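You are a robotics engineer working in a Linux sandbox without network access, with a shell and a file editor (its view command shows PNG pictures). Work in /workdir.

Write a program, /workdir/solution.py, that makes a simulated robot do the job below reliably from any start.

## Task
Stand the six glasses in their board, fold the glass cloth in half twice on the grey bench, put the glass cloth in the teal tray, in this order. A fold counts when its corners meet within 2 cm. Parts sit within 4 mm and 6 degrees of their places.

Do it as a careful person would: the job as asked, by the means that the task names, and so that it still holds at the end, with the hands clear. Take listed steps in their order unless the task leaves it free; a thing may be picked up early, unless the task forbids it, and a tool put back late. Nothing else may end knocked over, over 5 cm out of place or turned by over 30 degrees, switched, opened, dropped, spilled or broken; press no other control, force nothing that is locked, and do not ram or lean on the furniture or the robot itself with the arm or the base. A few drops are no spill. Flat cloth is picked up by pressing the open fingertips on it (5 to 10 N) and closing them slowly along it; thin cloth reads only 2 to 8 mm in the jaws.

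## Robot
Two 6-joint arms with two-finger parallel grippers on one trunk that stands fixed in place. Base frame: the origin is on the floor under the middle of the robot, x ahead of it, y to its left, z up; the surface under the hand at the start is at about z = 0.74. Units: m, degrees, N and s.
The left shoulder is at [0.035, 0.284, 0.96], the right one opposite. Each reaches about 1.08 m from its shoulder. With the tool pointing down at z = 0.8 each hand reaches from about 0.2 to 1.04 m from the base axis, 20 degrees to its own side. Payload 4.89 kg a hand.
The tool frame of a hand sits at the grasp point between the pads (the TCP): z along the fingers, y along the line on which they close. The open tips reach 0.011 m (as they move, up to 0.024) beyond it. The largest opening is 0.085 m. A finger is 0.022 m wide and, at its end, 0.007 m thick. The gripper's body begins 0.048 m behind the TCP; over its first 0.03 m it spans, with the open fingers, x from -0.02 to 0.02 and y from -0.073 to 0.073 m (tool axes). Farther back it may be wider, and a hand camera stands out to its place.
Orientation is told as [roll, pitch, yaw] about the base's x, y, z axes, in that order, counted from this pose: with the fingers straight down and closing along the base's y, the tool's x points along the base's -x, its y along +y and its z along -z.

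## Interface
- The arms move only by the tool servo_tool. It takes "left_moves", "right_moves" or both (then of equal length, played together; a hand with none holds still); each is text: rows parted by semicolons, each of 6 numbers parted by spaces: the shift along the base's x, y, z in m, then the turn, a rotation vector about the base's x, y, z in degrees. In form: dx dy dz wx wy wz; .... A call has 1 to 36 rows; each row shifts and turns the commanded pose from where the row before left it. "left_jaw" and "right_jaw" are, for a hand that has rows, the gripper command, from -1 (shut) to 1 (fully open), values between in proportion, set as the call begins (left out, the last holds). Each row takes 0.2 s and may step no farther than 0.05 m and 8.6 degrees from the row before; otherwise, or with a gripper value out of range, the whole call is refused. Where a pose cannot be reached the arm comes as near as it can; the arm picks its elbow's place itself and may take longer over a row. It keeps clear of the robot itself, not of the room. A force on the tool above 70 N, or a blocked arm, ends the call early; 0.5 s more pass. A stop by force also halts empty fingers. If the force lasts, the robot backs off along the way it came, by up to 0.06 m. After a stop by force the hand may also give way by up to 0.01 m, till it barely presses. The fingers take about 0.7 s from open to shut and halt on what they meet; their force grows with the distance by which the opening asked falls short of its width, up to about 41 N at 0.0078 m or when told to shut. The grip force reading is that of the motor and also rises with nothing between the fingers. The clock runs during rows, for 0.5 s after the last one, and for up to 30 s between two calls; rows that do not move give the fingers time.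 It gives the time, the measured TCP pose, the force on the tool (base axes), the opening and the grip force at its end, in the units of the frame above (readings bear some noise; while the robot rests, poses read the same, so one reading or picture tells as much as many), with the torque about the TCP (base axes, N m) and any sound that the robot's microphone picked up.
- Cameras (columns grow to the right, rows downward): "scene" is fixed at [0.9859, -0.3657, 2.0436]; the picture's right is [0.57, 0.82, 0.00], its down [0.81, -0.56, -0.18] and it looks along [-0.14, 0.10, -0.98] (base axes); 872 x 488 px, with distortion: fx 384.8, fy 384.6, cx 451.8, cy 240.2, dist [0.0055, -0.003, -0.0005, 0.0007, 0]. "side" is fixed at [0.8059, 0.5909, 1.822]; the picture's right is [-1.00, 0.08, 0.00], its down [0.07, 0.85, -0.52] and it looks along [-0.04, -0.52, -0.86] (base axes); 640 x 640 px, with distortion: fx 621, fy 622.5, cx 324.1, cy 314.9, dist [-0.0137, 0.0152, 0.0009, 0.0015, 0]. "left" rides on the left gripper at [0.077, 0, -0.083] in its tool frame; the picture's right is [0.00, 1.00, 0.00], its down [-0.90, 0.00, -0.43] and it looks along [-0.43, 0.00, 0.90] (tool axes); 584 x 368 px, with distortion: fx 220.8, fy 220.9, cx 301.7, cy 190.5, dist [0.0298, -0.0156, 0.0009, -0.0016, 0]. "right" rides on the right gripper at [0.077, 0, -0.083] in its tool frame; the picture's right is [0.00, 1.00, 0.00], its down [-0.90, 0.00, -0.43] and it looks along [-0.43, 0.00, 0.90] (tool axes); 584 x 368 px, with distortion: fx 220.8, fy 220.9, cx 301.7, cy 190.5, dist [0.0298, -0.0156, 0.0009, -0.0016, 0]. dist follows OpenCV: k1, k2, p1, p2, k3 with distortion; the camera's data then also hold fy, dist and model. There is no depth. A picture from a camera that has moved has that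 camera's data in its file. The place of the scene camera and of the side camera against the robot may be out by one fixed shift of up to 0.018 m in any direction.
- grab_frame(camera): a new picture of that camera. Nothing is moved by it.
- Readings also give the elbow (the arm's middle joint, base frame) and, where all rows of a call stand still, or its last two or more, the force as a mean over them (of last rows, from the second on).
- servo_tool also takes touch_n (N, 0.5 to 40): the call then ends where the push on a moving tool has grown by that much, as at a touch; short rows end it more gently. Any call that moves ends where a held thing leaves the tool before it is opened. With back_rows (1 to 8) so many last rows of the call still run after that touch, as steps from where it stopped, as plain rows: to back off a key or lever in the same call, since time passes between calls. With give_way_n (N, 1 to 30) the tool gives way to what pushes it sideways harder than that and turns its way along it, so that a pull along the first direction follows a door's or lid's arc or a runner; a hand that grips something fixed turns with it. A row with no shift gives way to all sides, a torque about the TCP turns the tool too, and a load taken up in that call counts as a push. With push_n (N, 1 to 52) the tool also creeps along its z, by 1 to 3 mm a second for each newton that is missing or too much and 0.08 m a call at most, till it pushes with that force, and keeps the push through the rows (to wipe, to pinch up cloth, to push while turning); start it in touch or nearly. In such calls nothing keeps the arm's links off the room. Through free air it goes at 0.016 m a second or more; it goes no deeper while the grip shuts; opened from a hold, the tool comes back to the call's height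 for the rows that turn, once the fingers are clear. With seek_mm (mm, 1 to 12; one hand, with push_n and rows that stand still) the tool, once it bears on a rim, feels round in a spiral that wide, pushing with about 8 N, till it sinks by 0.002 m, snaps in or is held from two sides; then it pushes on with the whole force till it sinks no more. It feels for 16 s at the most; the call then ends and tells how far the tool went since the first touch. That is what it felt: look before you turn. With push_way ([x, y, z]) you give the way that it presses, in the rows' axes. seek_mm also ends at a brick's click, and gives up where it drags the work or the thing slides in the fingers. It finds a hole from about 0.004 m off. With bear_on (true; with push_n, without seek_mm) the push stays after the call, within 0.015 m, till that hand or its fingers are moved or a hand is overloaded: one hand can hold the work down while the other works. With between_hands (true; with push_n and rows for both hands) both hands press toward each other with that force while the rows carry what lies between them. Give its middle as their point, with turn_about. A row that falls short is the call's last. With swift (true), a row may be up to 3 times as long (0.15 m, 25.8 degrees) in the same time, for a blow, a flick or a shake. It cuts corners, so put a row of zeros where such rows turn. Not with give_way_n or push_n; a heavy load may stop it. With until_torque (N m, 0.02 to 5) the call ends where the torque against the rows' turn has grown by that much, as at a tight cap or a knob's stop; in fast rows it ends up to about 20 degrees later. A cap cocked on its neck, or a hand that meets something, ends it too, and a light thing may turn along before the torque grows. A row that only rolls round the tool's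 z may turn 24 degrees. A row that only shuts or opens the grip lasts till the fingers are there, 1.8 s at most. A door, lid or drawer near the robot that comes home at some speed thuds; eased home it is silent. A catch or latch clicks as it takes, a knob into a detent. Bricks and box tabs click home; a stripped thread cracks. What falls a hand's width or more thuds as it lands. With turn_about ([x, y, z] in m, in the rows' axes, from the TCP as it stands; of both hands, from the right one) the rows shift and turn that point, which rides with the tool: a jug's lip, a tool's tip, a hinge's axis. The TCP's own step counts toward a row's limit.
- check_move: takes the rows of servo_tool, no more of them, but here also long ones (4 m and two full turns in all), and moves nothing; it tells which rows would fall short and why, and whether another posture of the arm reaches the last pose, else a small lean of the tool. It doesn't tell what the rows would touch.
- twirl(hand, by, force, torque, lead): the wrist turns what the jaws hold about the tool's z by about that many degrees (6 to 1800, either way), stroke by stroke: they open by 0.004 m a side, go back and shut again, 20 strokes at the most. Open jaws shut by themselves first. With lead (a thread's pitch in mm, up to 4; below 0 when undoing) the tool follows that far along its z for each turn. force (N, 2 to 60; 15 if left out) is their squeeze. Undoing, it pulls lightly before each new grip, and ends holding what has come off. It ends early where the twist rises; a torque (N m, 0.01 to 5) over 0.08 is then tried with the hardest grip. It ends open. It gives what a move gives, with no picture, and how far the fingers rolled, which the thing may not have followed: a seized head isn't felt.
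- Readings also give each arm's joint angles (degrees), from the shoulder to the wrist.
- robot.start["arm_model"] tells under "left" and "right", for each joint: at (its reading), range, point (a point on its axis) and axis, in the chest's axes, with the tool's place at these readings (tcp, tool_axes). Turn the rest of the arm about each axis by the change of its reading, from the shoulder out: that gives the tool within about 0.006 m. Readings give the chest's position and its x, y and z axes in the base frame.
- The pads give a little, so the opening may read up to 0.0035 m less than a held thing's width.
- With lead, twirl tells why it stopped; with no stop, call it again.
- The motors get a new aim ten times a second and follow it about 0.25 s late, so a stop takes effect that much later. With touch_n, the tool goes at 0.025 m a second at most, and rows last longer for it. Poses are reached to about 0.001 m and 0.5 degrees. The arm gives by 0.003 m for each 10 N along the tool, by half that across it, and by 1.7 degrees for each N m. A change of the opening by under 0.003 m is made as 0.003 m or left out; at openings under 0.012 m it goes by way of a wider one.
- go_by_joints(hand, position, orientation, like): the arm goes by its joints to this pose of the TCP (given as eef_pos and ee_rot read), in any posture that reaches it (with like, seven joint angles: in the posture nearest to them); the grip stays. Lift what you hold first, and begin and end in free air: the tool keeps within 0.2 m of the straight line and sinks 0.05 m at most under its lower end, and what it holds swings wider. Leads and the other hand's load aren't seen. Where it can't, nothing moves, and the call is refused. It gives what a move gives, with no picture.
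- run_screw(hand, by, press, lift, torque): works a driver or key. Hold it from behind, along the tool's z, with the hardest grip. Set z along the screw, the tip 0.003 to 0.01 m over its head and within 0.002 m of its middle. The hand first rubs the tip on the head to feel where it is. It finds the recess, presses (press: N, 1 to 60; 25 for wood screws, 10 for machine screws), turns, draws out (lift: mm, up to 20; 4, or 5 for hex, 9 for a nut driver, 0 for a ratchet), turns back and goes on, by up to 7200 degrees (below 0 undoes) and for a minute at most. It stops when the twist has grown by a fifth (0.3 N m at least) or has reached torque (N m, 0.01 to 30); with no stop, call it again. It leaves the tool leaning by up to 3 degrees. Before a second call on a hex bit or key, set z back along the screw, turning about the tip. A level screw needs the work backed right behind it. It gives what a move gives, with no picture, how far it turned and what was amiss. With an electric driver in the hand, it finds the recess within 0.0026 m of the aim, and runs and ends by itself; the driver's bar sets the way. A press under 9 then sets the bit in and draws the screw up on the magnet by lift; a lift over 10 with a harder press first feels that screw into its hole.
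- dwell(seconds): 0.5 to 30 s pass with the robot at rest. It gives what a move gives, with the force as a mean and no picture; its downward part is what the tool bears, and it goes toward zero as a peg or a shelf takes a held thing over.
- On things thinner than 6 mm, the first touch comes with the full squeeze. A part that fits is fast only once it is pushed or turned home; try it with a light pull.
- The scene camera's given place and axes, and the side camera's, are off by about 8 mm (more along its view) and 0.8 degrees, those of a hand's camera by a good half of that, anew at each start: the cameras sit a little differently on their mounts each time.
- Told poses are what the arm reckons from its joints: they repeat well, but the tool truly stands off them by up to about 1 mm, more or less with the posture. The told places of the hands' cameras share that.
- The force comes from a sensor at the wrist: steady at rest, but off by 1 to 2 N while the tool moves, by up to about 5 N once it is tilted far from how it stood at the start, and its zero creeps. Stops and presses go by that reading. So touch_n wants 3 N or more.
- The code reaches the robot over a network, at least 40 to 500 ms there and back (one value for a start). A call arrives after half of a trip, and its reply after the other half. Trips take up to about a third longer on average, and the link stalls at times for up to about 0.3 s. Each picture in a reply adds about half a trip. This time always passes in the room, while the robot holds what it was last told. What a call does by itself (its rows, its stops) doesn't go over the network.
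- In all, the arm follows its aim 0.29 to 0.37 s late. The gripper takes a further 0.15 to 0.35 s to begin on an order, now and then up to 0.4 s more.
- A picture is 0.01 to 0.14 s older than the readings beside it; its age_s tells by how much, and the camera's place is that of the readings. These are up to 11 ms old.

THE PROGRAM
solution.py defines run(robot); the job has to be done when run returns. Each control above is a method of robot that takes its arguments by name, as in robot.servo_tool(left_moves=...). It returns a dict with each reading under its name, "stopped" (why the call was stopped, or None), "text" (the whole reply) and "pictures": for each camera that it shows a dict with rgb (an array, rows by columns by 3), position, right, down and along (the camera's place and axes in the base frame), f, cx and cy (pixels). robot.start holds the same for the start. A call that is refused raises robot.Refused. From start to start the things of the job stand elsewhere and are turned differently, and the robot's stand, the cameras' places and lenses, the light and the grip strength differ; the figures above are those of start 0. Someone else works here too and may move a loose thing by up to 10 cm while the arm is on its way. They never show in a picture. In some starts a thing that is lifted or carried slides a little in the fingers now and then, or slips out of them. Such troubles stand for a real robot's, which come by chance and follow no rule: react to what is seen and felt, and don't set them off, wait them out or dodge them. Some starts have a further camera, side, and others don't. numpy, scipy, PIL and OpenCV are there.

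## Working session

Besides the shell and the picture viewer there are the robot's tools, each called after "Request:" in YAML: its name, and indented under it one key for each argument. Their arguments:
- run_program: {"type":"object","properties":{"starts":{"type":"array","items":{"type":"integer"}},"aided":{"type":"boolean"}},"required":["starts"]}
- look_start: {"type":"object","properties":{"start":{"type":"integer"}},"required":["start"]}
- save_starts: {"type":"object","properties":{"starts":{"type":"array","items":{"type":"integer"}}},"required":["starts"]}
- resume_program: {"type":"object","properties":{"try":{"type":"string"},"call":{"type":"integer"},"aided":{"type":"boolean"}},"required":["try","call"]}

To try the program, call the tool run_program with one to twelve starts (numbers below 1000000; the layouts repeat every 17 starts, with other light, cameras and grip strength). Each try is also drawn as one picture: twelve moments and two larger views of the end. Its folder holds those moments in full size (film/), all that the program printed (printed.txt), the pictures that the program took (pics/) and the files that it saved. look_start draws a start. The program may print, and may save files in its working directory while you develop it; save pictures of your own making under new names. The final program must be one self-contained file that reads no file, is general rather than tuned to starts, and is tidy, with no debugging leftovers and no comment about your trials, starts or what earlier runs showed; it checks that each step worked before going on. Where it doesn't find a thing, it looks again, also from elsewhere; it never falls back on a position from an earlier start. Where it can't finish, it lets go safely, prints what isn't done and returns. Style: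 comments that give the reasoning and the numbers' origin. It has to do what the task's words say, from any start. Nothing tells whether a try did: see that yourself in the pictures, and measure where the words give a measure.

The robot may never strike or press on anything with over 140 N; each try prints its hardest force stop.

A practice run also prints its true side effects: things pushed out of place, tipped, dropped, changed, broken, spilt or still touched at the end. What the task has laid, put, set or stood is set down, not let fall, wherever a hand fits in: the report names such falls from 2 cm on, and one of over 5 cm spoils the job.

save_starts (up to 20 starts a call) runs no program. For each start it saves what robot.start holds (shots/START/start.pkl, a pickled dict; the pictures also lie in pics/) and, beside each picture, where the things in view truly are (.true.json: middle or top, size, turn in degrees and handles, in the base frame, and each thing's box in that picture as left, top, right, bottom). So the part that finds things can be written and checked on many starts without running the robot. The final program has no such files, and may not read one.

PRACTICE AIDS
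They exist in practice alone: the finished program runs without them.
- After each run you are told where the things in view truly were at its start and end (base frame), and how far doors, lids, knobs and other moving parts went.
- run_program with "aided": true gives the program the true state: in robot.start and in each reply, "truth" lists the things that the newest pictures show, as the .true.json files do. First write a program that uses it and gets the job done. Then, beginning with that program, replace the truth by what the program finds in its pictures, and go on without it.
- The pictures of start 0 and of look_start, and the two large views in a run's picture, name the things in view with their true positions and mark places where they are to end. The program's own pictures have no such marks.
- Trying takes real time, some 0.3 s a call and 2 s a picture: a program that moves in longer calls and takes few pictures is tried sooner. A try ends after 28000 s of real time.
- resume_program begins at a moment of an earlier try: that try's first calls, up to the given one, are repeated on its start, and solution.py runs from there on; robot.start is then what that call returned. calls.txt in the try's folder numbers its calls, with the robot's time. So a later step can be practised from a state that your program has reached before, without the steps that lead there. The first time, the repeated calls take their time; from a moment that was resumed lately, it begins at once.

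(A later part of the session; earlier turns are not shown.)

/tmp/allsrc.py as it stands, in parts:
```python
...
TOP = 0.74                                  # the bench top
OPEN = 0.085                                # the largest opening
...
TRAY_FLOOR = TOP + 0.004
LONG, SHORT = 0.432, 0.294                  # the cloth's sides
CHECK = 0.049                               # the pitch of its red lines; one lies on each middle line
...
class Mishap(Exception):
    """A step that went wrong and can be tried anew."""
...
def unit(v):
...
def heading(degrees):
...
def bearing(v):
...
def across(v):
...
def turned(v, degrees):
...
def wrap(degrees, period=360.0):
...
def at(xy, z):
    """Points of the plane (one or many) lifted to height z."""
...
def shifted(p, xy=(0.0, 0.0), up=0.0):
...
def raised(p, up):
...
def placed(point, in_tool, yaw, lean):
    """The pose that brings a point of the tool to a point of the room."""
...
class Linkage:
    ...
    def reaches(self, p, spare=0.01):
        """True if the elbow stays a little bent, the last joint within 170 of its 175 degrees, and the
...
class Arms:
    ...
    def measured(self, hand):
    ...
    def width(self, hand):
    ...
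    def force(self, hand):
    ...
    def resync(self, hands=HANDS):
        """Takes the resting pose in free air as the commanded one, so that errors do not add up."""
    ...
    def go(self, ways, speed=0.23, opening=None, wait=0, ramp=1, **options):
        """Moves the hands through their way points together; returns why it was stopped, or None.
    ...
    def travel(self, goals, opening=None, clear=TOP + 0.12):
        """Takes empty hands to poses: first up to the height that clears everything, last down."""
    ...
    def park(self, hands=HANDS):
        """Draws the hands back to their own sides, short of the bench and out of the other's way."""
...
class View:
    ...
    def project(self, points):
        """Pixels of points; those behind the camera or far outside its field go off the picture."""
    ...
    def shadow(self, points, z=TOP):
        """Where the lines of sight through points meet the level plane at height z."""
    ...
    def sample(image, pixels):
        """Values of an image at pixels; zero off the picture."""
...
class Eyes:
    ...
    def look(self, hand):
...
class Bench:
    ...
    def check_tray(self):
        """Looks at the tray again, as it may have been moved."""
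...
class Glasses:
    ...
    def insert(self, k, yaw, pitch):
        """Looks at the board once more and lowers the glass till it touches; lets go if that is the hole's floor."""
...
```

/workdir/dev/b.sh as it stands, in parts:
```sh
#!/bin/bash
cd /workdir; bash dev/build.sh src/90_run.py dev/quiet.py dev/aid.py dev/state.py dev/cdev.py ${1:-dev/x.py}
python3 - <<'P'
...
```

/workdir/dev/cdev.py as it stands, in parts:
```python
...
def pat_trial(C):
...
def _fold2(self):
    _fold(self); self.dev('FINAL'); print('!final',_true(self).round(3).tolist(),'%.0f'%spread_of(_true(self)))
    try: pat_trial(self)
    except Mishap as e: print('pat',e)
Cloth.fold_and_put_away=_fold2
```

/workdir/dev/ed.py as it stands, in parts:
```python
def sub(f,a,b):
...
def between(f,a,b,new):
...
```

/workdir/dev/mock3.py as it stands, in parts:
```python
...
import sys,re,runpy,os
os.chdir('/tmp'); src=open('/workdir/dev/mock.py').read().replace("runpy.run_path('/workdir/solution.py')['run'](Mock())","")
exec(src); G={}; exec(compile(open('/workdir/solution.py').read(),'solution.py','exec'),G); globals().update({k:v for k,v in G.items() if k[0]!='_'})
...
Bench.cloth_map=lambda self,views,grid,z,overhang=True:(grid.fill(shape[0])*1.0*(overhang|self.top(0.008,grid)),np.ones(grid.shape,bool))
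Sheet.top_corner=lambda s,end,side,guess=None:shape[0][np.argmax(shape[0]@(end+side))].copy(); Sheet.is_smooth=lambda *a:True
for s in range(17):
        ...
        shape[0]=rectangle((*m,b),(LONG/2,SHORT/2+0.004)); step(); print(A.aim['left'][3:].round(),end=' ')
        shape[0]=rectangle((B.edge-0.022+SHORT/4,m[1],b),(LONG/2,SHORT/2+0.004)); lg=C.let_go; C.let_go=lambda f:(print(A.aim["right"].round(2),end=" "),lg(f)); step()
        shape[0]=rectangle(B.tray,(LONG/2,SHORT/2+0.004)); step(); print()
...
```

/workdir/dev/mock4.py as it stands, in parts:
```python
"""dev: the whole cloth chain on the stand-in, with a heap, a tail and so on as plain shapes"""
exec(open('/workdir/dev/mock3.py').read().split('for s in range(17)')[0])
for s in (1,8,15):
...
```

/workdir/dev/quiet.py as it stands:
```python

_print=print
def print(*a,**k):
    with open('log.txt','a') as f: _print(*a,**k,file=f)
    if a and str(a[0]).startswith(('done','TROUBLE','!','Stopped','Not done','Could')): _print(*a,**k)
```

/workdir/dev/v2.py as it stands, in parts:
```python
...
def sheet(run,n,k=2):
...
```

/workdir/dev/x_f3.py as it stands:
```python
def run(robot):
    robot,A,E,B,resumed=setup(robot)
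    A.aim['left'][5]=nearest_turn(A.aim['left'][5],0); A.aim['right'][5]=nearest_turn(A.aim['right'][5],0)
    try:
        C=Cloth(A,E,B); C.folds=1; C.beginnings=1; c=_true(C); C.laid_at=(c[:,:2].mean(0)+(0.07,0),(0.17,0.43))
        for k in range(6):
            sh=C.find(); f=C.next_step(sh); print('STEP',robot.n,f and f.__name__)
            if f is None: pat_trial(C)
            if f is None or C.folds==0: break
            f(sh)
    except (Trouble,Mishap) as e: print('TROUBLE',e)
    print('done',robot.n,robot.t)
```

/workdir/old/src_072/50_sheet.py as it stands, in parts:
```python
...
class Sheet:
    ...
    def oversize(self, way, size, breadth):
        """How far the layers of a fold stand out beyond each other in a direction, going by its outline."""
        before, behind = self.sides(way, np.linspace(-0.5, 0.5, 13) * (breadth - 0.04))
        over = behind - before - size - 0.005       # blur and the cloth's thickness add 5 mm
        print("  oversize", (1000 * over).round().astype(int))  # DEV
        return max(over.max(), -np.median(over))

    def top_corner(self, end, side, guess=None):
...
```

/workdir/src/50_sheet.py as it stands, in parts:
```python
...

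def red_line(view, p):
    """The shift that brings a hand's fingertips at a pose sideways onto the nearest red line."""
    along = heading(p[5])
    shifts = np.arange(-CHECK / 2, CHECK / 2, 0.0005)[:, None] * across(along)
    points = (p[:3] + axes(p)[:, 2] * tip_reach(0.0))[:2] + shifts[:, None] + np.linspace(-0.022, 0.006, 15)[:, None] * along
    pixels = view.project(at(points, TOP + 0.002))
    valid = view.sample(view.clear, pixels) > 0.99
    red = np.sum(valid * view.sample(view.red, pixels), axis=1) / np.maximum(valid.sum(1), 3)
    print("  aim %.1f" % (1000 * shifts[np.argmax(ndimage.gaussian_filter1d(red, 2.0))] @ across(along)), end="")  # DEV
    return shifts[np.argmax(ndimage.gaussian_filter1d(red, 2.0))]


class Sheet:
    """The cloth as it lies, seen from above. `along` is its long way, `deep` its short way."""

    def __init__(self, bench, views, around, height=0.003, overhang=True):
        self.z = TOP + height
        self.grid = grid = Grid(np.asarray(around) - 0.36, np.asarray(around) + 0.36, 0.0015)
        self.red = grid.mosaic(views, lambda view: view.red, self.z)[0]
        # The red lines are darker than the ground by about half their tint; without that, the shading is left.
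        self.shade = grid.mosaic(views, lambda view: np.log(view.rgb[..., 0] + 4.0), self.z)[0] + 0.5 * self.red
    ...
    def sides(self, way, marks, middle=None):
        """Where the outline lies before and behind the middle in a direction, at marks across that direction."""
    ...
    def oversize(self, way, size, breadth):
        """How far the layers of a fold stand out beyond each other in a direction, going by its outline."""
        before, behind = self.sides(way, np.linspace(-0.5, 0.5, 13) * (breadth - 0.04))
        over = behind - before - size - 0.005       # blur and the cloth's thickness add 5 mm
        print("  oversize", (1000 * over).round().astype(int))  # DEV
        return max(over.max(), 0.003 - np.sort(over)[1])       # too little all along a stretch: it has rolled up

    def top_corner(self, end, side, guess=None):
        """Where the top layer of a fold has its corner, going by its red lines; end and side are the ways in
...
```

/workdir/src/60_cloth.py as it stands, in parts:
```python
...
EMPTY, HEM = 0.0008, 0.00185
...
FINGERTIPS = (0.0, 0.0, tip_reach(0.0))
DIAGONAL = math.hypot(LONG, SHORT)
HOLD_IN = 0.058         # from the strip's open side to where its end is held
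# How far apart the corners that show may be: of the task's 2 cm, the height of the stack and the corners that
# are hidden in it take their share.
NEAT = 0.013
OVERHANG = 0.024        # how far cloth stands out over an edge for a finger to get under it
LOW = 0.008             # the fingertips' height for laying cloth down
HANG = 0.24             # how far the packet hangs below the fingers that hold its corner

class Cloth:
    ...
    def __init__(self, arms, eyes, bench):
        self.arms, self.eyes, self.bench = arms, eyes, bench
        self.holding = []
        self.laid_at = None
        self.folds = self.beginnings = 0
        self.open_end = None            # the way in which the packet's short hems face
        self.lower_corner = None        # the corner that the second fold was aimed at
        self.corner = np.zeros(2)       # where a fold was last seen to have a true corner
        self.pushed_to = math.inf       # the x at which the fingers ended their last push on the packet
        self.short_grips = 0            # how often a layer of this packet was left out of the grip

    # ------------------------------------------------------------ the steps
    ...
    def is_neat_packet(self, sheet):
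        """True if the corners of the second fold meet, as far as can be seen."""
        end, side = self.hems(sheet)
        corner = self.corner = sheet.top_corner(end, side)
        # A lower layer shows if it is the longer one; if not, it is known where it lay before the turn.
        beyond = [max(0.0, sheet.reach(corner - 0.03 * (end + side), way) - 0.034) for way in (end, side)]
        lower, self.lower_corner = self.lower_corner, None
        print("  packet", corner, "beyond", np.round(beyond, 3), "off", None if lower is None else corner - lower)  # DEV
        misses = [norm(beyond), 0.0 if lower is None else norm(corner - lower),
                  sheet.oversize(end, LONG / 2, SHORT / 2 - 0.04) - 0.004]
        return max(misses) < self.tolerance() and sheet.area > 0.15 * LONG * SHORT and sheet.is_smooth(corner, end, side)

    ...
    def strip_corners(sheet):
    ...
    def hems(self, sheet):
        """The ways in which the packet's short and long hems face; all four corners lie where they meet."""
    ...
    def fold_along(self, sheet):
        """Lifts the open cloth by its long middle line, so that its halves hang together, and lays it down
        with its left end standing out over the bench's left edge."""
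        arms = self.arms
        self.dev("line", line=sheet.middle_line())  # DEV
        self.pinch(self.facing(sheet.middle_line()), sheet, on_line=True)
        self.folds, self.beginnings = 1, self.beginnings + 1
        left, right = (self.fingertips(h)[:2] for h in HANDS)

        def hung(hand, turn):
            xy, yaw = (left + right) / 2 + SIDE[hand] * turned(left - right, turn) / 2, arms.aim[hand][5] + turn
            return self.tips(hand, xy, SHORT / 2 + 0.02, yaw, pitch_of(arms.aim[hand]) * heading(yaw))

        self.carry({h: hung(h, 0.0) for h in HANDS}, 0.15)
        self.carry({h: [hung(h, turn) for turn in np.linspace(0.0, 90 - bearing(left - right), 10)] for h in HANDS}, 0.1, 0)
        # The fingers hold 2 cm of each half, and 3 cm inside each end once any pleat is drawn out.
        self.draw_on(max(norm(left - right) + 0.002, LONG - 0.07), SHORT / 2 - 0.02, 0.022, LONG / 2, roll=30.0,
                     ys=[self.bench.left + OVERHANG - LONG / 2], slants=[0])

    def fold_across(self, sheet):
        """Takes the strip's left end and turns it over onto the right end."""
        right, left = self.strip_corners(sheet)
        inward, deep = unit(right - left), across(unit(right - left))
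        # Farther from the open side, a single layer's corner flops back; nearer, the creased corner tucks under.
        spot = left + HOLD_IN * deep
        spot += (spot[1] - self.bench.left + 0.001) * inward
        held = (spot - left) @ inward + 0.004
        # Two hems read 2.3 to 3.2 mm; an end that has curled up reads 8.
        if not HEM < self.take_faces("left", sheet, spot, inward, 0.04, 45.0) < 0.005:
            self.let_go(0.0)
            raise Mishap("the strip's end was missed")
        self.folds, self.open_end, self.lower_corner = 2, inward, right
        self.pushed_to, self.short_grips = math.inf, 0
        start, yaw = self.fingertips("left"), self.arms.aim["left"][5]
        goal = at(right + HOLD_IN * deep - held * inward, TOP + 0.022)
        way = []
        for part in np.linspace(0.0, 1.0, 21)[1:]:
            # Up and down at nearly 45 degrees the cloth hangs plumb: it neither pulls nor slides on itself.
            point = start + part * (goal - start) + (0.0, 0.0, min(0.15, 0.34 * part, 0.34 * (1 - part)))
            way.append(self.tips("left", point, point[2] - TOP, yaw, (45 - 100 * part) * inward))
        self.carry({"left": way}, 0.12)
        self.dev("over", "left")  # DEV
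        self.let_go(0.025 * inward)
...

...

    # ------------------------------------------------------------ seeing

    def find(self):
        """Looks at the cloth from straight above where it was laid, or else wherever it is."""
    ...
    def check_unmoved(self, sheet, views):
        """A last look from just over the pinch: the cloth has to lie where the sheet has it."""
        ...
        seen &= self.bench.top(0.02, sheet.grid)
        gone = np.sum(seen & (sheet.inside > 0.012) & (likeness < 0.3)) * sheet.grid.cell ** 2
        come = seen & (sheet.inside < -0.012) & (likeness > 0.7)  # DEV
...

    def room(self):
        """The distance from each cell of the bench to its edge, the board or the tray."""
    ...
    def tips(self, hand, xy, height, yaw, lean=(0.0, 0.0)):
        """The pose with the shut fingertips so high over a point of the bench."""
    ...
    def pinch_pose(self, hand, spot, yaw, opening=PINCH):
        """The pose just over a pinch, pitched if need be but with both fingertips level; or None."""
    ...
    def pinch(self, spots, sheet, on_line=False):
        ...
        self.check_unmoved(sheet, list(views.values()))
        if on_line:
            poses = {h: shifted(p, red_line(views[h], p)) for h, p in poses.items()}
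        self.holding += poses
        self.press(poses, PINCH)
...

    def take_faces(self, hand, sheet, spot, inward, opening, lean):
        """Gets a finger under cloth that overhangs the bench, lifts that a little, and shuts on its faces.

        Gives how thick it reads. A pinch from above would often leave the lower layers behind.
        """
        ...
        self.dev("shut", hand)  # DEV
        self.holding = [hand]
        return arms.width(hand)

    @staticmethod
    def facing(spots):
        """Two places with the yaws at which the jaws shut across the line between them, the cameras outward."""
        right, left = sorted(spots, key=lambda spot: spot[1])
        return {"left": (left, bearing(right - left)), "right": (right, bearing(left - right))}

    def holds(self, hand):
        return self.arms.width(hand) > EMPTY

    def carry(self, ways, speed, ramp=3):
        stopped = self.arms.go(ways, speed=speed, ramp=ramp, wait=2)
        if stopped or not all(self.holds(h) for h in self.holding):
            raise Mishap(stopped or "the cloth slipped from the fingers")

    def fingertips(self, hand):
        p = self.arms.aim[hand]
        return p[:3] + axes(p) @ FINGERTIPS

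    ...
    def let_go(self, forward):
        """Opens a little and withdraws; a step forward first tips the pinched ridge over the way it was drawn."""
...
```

View /workdir/pics/a.png

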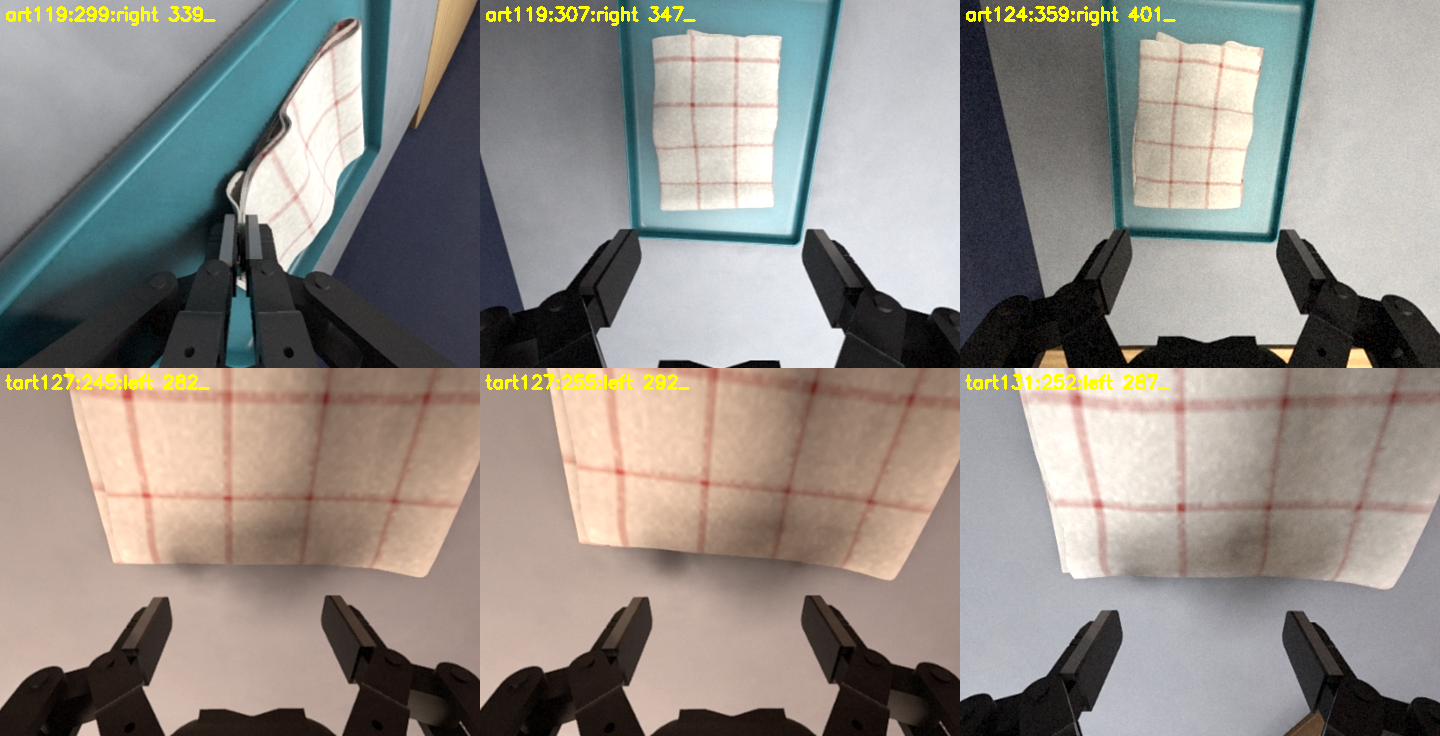

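```bash
cd /workdir; grep -h "pat z" runs/074*/log.txt | tr '\n' ' '; cat > /tmp/e.py <<'E'
import sys; sys.path.insert(0,'/workdir/dev')
from ed import *
f='src/60_cloth.py'; g='src/50_sheet.py'
between(g,'def red_line(view, p):','class Sheet:','''def red_line(view, points, way):
    """The shift along a direction that brings a row of points onto the nearest red line."""
    shifts = np.arange(-CHECK / 2, CHECK / 2, 0.0005)[:, None] * way
    pixels = view.project(points + at(shifts, 0.0)[:, None])
    valid = view.sample(view.clear, pixels) > 0.99
    red = np.sum(valid * view.sample(view.red, pixels), axis=1) / np.maximum(valid.sum(1), 3)
    return shifts[np.argmax(ndimage.gaussian_filter1d(red, 2.0))]


''')
sub(g,'''        return max(over.max(), 0.003 - np.sort(over)[1])       # too little all along a stretch: it has rolled up
''','''        return max(over.max(), -np.median(over))
''')
sub(f,'''        if on_line:
            poses = {h: shifted(p, red_line(views[h], p)) for h, p in poses.items()}
''','''        for h, (spot, yaw) in spots.items() if on_line else ():
            row = at(spot + np.linspace(-0.022, 0.006, 15)[:, None] * heading(yaw), TOP + 0.002)
            poses[h] = shifted(poses[h], red_line(views[h], row, across(heading(yaw))))
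''')
sub(f,'HANG = 0.24             #','HANG = 0.224            #')
sub(f,'''OVERHANG = 0.024        # how far cloth stands out over an edge for a finger to get under it
''','''# How far the strip and the packet stand out over an edge, for a finger to get under them. Beyond 21 mm, the
# packet's lowest corner droops out of the finger's way.
OVERHANG, PACKET_OVERHANG = 0.024, 0.018
''')
sub(f,'''        self.pushed_to = math.inf       # the x at which the fingers ended their last push on the packet
        self.short_grips = 0            # how often a layer of this packet was left out of the grip
''','''        self.stagger = 0.0              # how much longer the packet's upper half is than its lower one
        self.bad_grips = 0              # how often the overhang of this fold was badly taken
        self.doubted = False            # whether the last look before a grip disagreed with the one before it
''')
sub(f,'''        print("  packet", corner''','''        if lower is not None:
            self.stagger = (corner - lower) @ end
        print("  packet", corner''')
sub(f,'''        self.folds, self.beginnings = 1, self.beginnings + 1
''','''        self.folds, self.bad_grips, self.beginnings = 1, 0, self.beginnings + 1
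''')
between(f,'''    def fold_across(self, sheet):''','''    # ------------------------------------------------------------ seeing''','''        self.dev("unsmoothed")  # DEV
        x, ys = self.laid_at[0][0], {"left": self.bench.left - 0.009, "right": self.bench.left + OVERHANG - LONG + 0.014}
        self.smooth({h: (np.array([x - SHORT / 4, y]), heading(180.0)) for h, y in ys.items()}, 0.007)

    def fold_across(self, sheet):
        """Takes the strip's left end and turns it over onto the right end."""
        right, left = self.strip_corners(sheet)
        inward, deep = unit(right - left), across(unit(right - left))
        # Farther from the open side, a single layer's corner flops back; nearer, the creased corner tucks under.
        hold_in = 0.058 + (0.0, -0.018, 0.018)[self.bad_grips % 3]
        spot = left + hold_in * deep
        spot += (spot[1] - self.bench.left + 0.001) * inward
        # Two flat hems read 2.3 mm, wavy ones up to 3.2, and a ridge 8 or more.
        thickness = self.take_faces("left", sheet, spot, inward, 0.04, 45.0, HEM, 0.005)
        self.folds, self.bad_grips, self.open_end, self.lower_corner = 2, 0, inward, right
        # A flat end falls 1 mm short of its length when it is let go; a wavy one springs 11 mm beyond it.
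        held = (spot - left) @ inward + np.interp(thickness, [0.0024, 0.0027], [-0.001, 0.01])
        start, yaw = self.fingertips("left"), self.arms.aim["left"][5]
        goal = at(right + hold_in * deep - held * inward, TOP + 0.022)
        way = []
        for part in np.linspace(0.0, 1.0, 21)[1:]:
            # Up and down at nearly 45 degrees the cloth hangs plumb: it neither pulls nor slides on itself.
            point = start + part * (goal - start) + (0.0, 0.0, min(0.15, 0.34 * part, 0.34 * (1 - part)))
            way.append(self.tips("left", point, point[2] - TOP, yaw, (45 - 100 * part) * inward))
        self.carry({"left": way}, 0.12)
        self.dev("over", "left")  # DEV
        self.let_go(0.025 * inward)
        self.dev("unsmoothed")  # DEV
        self.smooth({"left": (right - 0.014 * inward, -deep)}, 0.01)
        self.laid_at = right + SHORT / 4 * deep - 0.09 * inward, (SHORT / 2, LONG / 2)

    def to_push(self, sheet):
        """How much farther the packet's corner has to stand out over the bench's near edge."""
        return sheet.top_corner(*self.hems(sheet))[0] - (self.bench.edge - PACKET_OVERHANG)

    def slide_out(self, sheet):
        """Pushes the packet by its far side, with the open fingers, till its open side stands out over the bench."""
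        arms, push, ahead = self.arms, self.to_push(sheet), heading(0.0)
        end, side = self.hems(sheet)
        corner = sheet.top_corner(end, side)
        # Both fingers push a little nearer to the open end than to the crease, as it is the corners that count.
        inside = corner - 0.09 * end - SHORT / 4 * side
        far = inside[0] + sheet.sides(ahead, [-0.046, 0.046], inside)[1].max()
        start = self.pinch_pose("left", (far + 0.019, inside[1]), 0.0, OPEN)
        if start is None:
            raise Mishap("there is no room to push the cloth")
        arms.travel({"left": raised(start, 0.04)}, {"left": OPEN})
        view = self.eyes.look("left")
        self.check_unmoved(sheet, [view])
        # The soft crease gives by up to 15 mm and the packet may pivot, so the push goes by the red line that
        # lies under the camera, till that is at its goal.
        goal = at(corner - 2 * CHECK * side - np.linspace(0.006, 0.04, 18)[:, None] * end, TOP + 0.007)
        goal += at(red_line(view, goal, ahead) - push * ahead, 0.0)
        arms.go({"left": raised(start, 0.004)}, speed=0.1)
        arms.go({"left": raised(start, -0.008)}, ramp=0, touch_n=4)
        start = raised(arms.measured("left"), 0.0015)
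        gone = 0.006 + 0.75 * push          # the finger's side begins 8 mm from the cloth
        arms.go({"left": start}, speed=0.04)
        for _ in range(7):
            arms.go({"left": shifted(start, -gone * ahead)}, speed=0.04, wait=1)
            to_go = red_line(self.eyes.look("left"), goal, ahead)[0]
            print("  pushed %.4f of %.4f, to go %.4f" % (gone, push, to_go))  # DEV
            if to_go < 0.001 or gone > push + 0.028:
                break
            gone += max(0.0015, 0.8 * to_go)
        back = shifted(arms.aim["left"], 0.012 * ahead)
        arms.go({"left": [back, raised(back, 0.04)]}, speed=0.06, wait=1)
        arms.resync(["left"])
        self.dev("slid", "left")  # DEV
        self.laid_at = sheet.middle - (push, 0.0), (SHORT / 2, LONG / 2)

    def lay_in_tray(self, sheet):
        """Takes the packet where its corners meet, so that they stay together, and lays it out in the tray."""
        arms, bench = self.arms, self.bench
        end, side = self.hems(sheet)
        corner = sheet.top_corner(end, side)
        arms.park(["left"])
        bench.check_tray()
        inward = turned(-side, 55.0)        # along the packet's diagonal
        spot = corner - (0.026 + self.stagger / 2 + 0.012 * self.bad_grips) * end
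        spot += (spot[0] - bench.edge + 0.008) * side
        self.take_faces("right", sheet, spot, inward, 0.05, 52.0, 0.00375, 0.007)       # four layers read 3.8 to 5 mm
        middle = corner - LONG / 4 * end - SHORT / 4 * side
        ahead, yaw = self.fingertips("right")[:2] - middle, arms.aim["right"][5]
        # It fits in two ways. The hand has more reach if it works toward the robot, provided it can turn so far.
        turn, other = sorted((wrap(bench.tray[2] + half - bearing(end)) for half in (0, 180)),
                             key=lambda turn: turned(ahead, turn)[0])
        withdrawn = at(bench.tray[:2] + 1.8 * turned(ahead, turn), TOP + 0.07)
        if not arms.linkage["right"].reaches(placed(withdrawn, FINGERTIPS, yaw + turn, 46 * turned(inward, turn))):
            turn = other
        goal, way = bench.tray[:2] + turned(ahead, turn), unit(turned(ahead, turn))
        self.open_end = turned(end, turn)

        def laying(part):
            # Drawn over the rim, the packet would take the tray along; lowered straight, it would tuck under. So
            # the hand sets off just before the far corner lands, keeps ahead of a slope of 45 degrees and drags
            # it by about 2 cm. A sharp bend at the fingers shifts the layers, so they lean as far as the rim lets them.
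            height = TRAY_FLOOR - TOP + 0.022 + (HANG - 0.009) * part
            return self.tips("right", goal - (HANG + 0.038) * part ** 1.5 * way, height, yaw + turn,
                             (46 - 20 * part) * turned(inward, turn))

        self.carry({"right": [self.tips("right", spot + 0.05 * inward, 0.1, yaw, 40 * inward),
                              self.tips("right", middle, HANG + 0.1, yaw, 26 * inward)]}, 0.12)
        self.carry({"right": [raised(laying(1.0), up) for up in (0.085, 0.02)]}, 0.12, 5)
        self.dev("hung")  # DEV
        self.carry({"right": [laying(part) for part in np.linspace(1.0, 0.0, 15)]}, 0.1, 2)
        self.dev("laid", "right")  # DEV
        print("  laid width %.2f" % (1000 * arms.width("right")), arms.aim["right"], arms.force("right"))  # DEV
        if arms.width("right") < 0.0034:
            self.folds = 0                  # a layer has slipped out on the way, and lies hidden under the others
        self.let_go(0.012 * way)
        self.dev("free", "right")  # DEV
        self.laid_at = bench.tray[:2], (LONG / 2, SHORT / 2)
        hem = bench.tray[:2] + turned(corner - middle - 0.014 * end, turn)
        self.smooth({"right": (hem, turned(side, turn))}, TRAY_FLOOR - TOP + 0.01)
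        bench.check_tray()

''')
sub(f,'''HOLD_IN = 0.058         # from the strip's open side to where its end is held
''','')
sub(f,'''ys=[self.bench.left + OVERHANG - LONG / 2], slants=[0])

        self.dev''','''ys=[self.bench.left + OVERHANG - LONG / 2], slants=[0])
        self.dev''')
sub(f,'''    def take_faces(self, hand, sheet, spot, inward, opening, lean):''','''    def take_faces(self, hand, sheet, spot, inward, opening, lean, least, most):''')
sub(f,'''        Gives how thick it reads. A pinch from above would often leave the lower layers behind.''','''        A pinch from above would often leave the lower layers behind. Gives how thick the hold reads, which
        has to be between least and most.''')
sub(f,'''        self.holding = [hand]
        return arms.width(hand)
''','''        self.holding = [hand]
        if not least < arms.width(hand) < most:
            self.let_go(0.0)
            self.bad_grips += 1
            raise Mishap("the overhang was badly taken")
        return arms.width(hand)

    def smooth(self, strokes, height):
        """Strokes short hems with the shut fingertips, just over flat cloth, which drives any wave out at the
        corner, and pats that down. strokes maps a hand to the corner and to the way in which to stroke."""
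        ways = {h: [self.tips(h, corner - short * way, z, wrap(bearing(way), 180.0))
                    for short, z in ((0.112, 0.04), (0.112, height), (0.01, height), (0.01, height - 0.004), (0.01, 0.04))]
                for h, (corner, way) in strokes.items()}
        self.arms.travel({h: way[0] for h, way in ways.items()}, {h: 0.0 for h in ways})
        self.arms.go({h: way[1:4] for h, way in ways.items()}, speed=0.08, wait=1)
        print("  pat", [self.arms.force(h).round(1) for h in ways])  # DEV
        self.arms.go({h: way[4] for h, way in ways.items()}, speed=0.08, wait=1)
        self.arms.resync(ways)
        self.dev("smoothed")  # DEV
''')
between(f,'''        gone = np.sum(seen & (sheet.inside > 0.012)''','''    def room(self):''','''        gone = np.sum(seen & (sheet.inside > 0.012) & (likeness < 0.15)) * sheet.grid.cell ** 2
        if gone > 0.0002: print("  moved? gone %.1f cm2" % (gone * 1e4))  # DEV
        # A heap stands up to 5 cm high, so its outline shifts with the point of view. If a new look from above
        # has the same result, it was that or a shadow.
        self.doubted = not self.doubted and gone > (0.0008 if self.folds or sheet.area > 0.8 * LONG * SHORT else 0.0025)
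        if self.doubted:
            raise Mishap("the cloth has moved")

''')
E
python3 /tmp/e.py; python3 - <<'E'
import sys; sys.path.insert(0,'/workdir/dev')
from ed import *
sub('dev/cdev.py','''    try: pat_trial(self)
    except Mishap as e: print('pat',e)
''','')
sub('dev/x_f3.py','''            if f is None: pat_trial(C)
''','')
sub('dev/x_f3.py','''        for k in range(6):''','''        sh=C.find(); x=sh.middle[0]; ys={"left": B.left - 0.009, "right": B.left + OVERHANG - LONG + 0.014}; C.smooth({h: (np.array([x - SHORT / 4, y]), heading(180.0)) for h, y in ys.items()}, 0.007); C.laid_at=(sh.middle,(0.17,0.43))
        for k in range(6):''')
sub('dev/mock3.py','Sheet.is_smooth=lambda *a:True','Sheet.is_smooth=lambda *a:True; G["red_line"]=lambda *a:np.zeros(2)')
sub('dev/mock3.py','B.edge-0.022+','B.edge-0.018+')
E
grep -n "laid_at = (ends" src/60_cloth.py; bash dev/b.sh dev/x_f3.py; timeout 300 python3 dev/mock3.py 0 2>&1 | cut -c1-220 | cut -d' ' -f1,6- | tail -20
```

```text
  pat z 0.7484   pat z 0.7472   pat z 0.7473   pat z 0.7480 607:        self.laid_at = (ends["left"] + ends["right"]) / 2 - (hang / 2 - 0.01) * forward, (hang + 0.04, max(span, 2 * half_width))
0 fold_across slide_out [ 0. -0. -0.] lay_in_tray [   0.64   -0.36    0.78   36.25  -28.32 -128.  ] None 
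1 fold_across slide_out [-0.  0.  0.] lay_in_tray [   0.66   -0.42    0.78   38.38  -25.36 -123.46] None 
2 fold_across slide_out [-0. -0. -0.] lay_in_tray [  0.77  -0.41   0.78 -24.39  39.    32.02] None 
3 fold_across slide_out [ 0. -0.  0.] lay_in_tray [   0.76   -0.34    0.78   44.63  -11.13 -104.  ] None 
4 fold_across slide_out [ 0.  0. -0.] lay_in_tray [   0.72   -0.41    0.78   43.98  -13.48 -107.04] None 
5 fold_across slide_out [-0. -0. -0.] lay_in_tray [   0.74   -0.38    0.78   36.62  -27.84 -127.24] None 
6 fold_across slide_out [ 0. -0.  0.] lay_in_tray [   0.58   -0.33    0.78   30.21  -34.69 -138.95] None 
7 fold_across slide_out [-0. -0.  0.] lay_in_tray [   0.69   -0.33    0.78   31.95  -33.09 -136.  ] None 
8 fold_across slide_out [-0. -0. -0.] lay_in_tray [   0.74   -0.28    0.78   37.21  -27.04 -126.  ] None 
9 fold_across slide_out [-0. -0.  0.] lay_in_tray [   0.7    -0.49    0.78   44.93   -9.84 -102.35] None 
10 fold_across slide_out [-0. -0. -0.] lay_in_tray [   0.55   -0.5     0.78   41.34  -20.17 -116.  ] None 
11 fold_across slide_out [0. 0. 0.] lay_in_tray [   0.68   -0.33    0.78   33.09  -31.95 -134.  ] None 
12 fold_across slide_out [ 0. -0. -0.] lay_in_tray [   0.65   -0.49    0.78   44.63  -11.13 -104.  ] None 
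13 fold_across slide_out [ 0. -0.  0.] lay_in_tray [   0.71   -0.33    0.78   31.37  -33.64 -137.  ] None 
14 fold_across slide_out [ 0. -0.  0.] lay_in_tray [   0.73   -0.41    0.78   36.25  -28.32 -128.  ] None 
15 fold_across slide_out [-0. -0. -0.] lay_in_tray [   0.76   -0.2     0.78   34.18  -30.78 -132.  ] None 
16 fold_across slide_out [-0. -0. -0.] lay_in_tray [   0.64   -0.42    0.78   37.68  -26.38 -125.  ] None 
```

Request:
resume_program:
  try: "064_start88"
  call: 242
  aided: true

```text
start 88: the program ran to its end; ended at 556 s after 40 calls; force stops 0; side effects: none; picture: runs/075_start88/film.png
truly, at the start (base frame, m): tasting board middle [0.916, 0.388, 0.75], turned 165.0 degrees; tasting glass middle [0.629, 0.261, 0.77], turned -47.0 degrees; tasting glass middle [0.908, 0.244, 0.77], turned 74.0 degrees; tasting glass middle [0.832, 0.11, 0.77], turned -156.0 degrees; tasting glass middle [0.706, 0.118, 0.77], turned -37.0 degrees; tasting glass middle [0.707, 0.328, 0.77], turned 107.0 degrees; tasting glass middle [0.69, 0.443, 0.77], turned 165.0 degrees; glass cloth middle [0.832, -0.083, 0.76], its own corners [[0.799, 0.018, 0.756], [0.896, -0.015, 0.742], [0.862, -0.078, 0.783], [0.759, -0.196, 0.742]], 27% lying open; grey bench top [0.88, -0.05, 0.74], turned -90.0 degrees; linen tray top [0.854, -0.368, 0.744], turned -69.0 degrees; teal tray middle [0.854, -0.368, 0.752], turned -69.0 degrees
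truly, at the end (base frame, m): tasting board middle [0.916, 0.388, 0.75], turned 165.0 degrees; tasting glass middle [0.863, 0.436, 0.776], turned -47.0 degrees; tasting glass middle [0.986, 0.404, 0.776], turned 74.0 degrees; tasting glass middle [0.909, 0.358, 0.776], turned -156.0 degrees; tasting glass middle [0.847, 0.373, 0.776], turned -37.0 degrees; tasting glass middle [0.97, 0.341, 0.776], turned 107.0 degrees; tasting glass middle [0.924, 0.419, 0.776], turned 165.0 degrees; glass cloth middle [0.605, 0.249, 0.744], its own corners [[0.546, 0.136, 0.741], [0.542, 0.141, 0.744], [0.539, 0.142, 0.745], [0.534, 0.157, 0.746]], 27% lying open; grey bench top [0.88, -0.05, 0.74], turned -90.0 degrees; linen tray top [0.854, -0.368, 0.744], turned -69.0 degrees
!anew from 2
done 40 555.4
```

```bash
cd /workdir; grep -v -E "^   \[|oversize|stray|STEP|under|moved" $(ls -d runs/* | tail -1)/log.txt | sed -E 's/ t=[0-9]+ real=[0-9]+//; s/ open.*top/ top/' | cut -c1-170; python3 dev/six.py 6 right
```

```text
[7] found gaps [-1  4  3]@[0.547 0.136] [2 4 6]@[0.546 0.569] top 0.751 
  pat [array([0.3, 0.3, 0.5]), array([ 1.1, -0.5,  1.9])]
[11] smoothed gaps [-4  5  3]@[0.549 0.137] [-3  2  1]@[0.515 0.562] top 0.75 
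[16] found gaps [-4  5  3]@[0.549 0.137] [-3  2  1]@[0.515 0.562] top 0.75 
  strip [0.5455 0.1393] [0.5124 0.5721] 0.434 overhang 0.023
[25] risen gaps [-4  5  3]@[0.549 0.137] [0 4 2]@[0.52  0.563] top 0.762 
  faces 2.40 mm [0.5736 0.5325 0.7567]
[28] shut gaps [-4  5  3]@[0.549 0.137] [-2  6 10]@[0.527 0.557] top 0.778 
[30] over x[ 1 -4  2  0] y[-7 -2 -1 11] z[-16 -13  14  15] 3D 36 2D 18 at [0.549 0.143 0.757] top 0.777 
[33] unsmoothed x[ 2 -2  2 -2] y[-6 -1 -3 11] z[-4  0  1  4] 3D 19 2D 17 at [0.547 0.142 0.745] top 0.759 
  pat [array([0. , 0.4, 0.2])]
[37] smoothed x[ 6  2 -1 -6] y[-8 -3 -2 13] z[-3  0  1  2] 3D 25 2D 24 at [0.54  0.144 0.744] top 0.76 
[40] found x[ 6  2 -1 -6] y[-8 -3 -2 13] z[-3  0  1  2] 3D 25 2D 24 at [0.54  0.144 0.744] top 0.76 
  packet [0.5383 0.1492] beyond [0.008 0.   ] off [-0.0072  0.0098]
!anew from 2
  flat? crooked 0.040 depth 0.000..0.155 width [0.    0.    0.    0.    0.216 0.215 0.218 0.218 0.217]
done 40 555.4
```

View /workdir/pics/a.png

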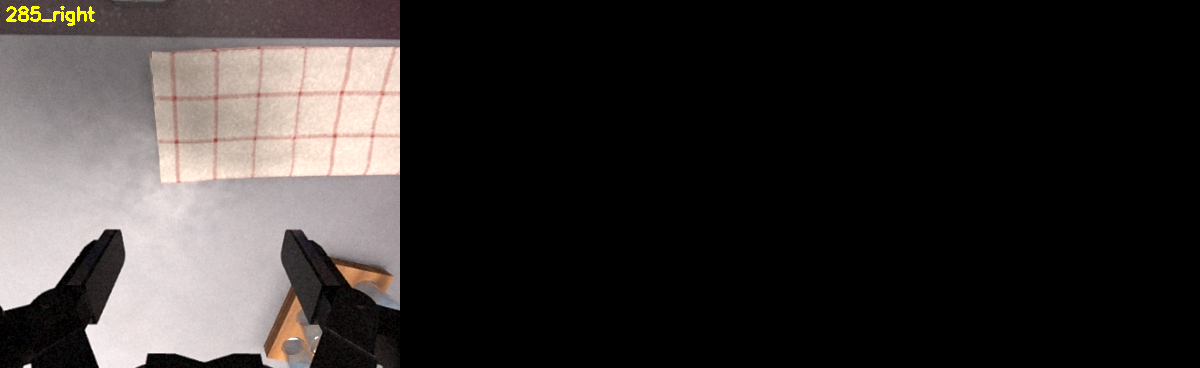

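```bash
cd /workdir; ls src dev; wc -l src/*.py; cat dev/b.sh; cat dev/x_f3.py
```

```text
dev:
aid.py
b.sh
base0.py
build.sh
cdev.py
cl.py
cl.sh
dist.py
e1.py
ed.py
f2s.py
last.py
lay.py
lay2.py
lib.py
mkstate.py
mock.py
mock2.py
mock3.py
mock4.py
mont.py
mt.py
near.py
pm.py
pp.py
ps.py
ps2.py
qg.py
quiet.py
seq.py
show.py
six.py
state.py
t1.py
t2.py
t_cl.py
t_lay.py
t_room.py
t_top.py
t_tray.py
v1.py
v2.py
x.py
x_chk.py
x_chk2.py
x_chk3.py
x_clear.py
x_f2.py
x_f3.py
x_glass.py

src:
10_core.py
20_cam.py
30_bench.py
40_glasses.py
50_sheet.py
60_cloth.py
90_run.py
   291 src/10_core.py
   248 src/20_cam.py
   207 src/30_bench.py
   412 src/40_glasses.py
   175 src/50_sheet.py
   642 src/60_cloth.py
    26 src/90_run.py
  2001 total
#!/bin/bash
cd /workdir; bash dev/build.sh src/90_run.py dev/quiet.py dev/aid.py dev/state.py dev/cdev.py ${1:-dev/x.py}
python3 - <<'P'
import ast,glob,collections
t=ast.parse(''.join(open(f).read() for f in sorted(glob.glob('/workdir/src/*.py'))))
def names(body):
    for n in body:
        if isinstance(n,(ast.FunctionDef,ast.ClassDef)): yield n.name
        if isinstance(n,ast.Assign): yield from (x.id for k in n.targets for x in ast.walk(k) if isinstance(x,ast.Name))
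for b in [t.body]+[n.body for n in t.body if isinstance(n,ast.ClassDef)]:
    d=[k for k,v in collections.Counter(names(b)).items() if v>1]
    if d: print('DUPLICATE',d)
P
python3 -m pyflakes solution.py 2>/dev/null | head
def run(robot):
    robot,A,E,B,resumed=setup(robot)
    A.aim['left'][5]=nearest_turn(A.aim['left'][5],0); A.aim['right'][5]=nearest_turn(A.aim['right'][5],0)
    try:
        C=Cloth(A,E,B); C.folds=1; C.beginnings=1; c=_true(C); C.laid_at=(c[:,:2].mean(0)+(0.07,0),(0.17,0.43))
        sh=C.find(); x=sh.middle[0]; ys={"left": B.left - 0.009, "right": B.left + OVERHANG - LONG + 0.014}; C.smooth({h: (np.array([x - SHORT / 4, y]), heading(180.0)) for h, y in ys.items()}, 0.007); C.laid_at=(sh.middle,(0.17,0.43))
        for k in range(6):
            sh=C.find(); f=C.next_step(sh); print('STEP',robot.n,f and f.__name__)
            if f is None or C.folds==0: break
            f(sh)
    except (Trouble,Mishap) as e: print('TROUBLE',e)
    print('done',robot.n,robot.t)
```

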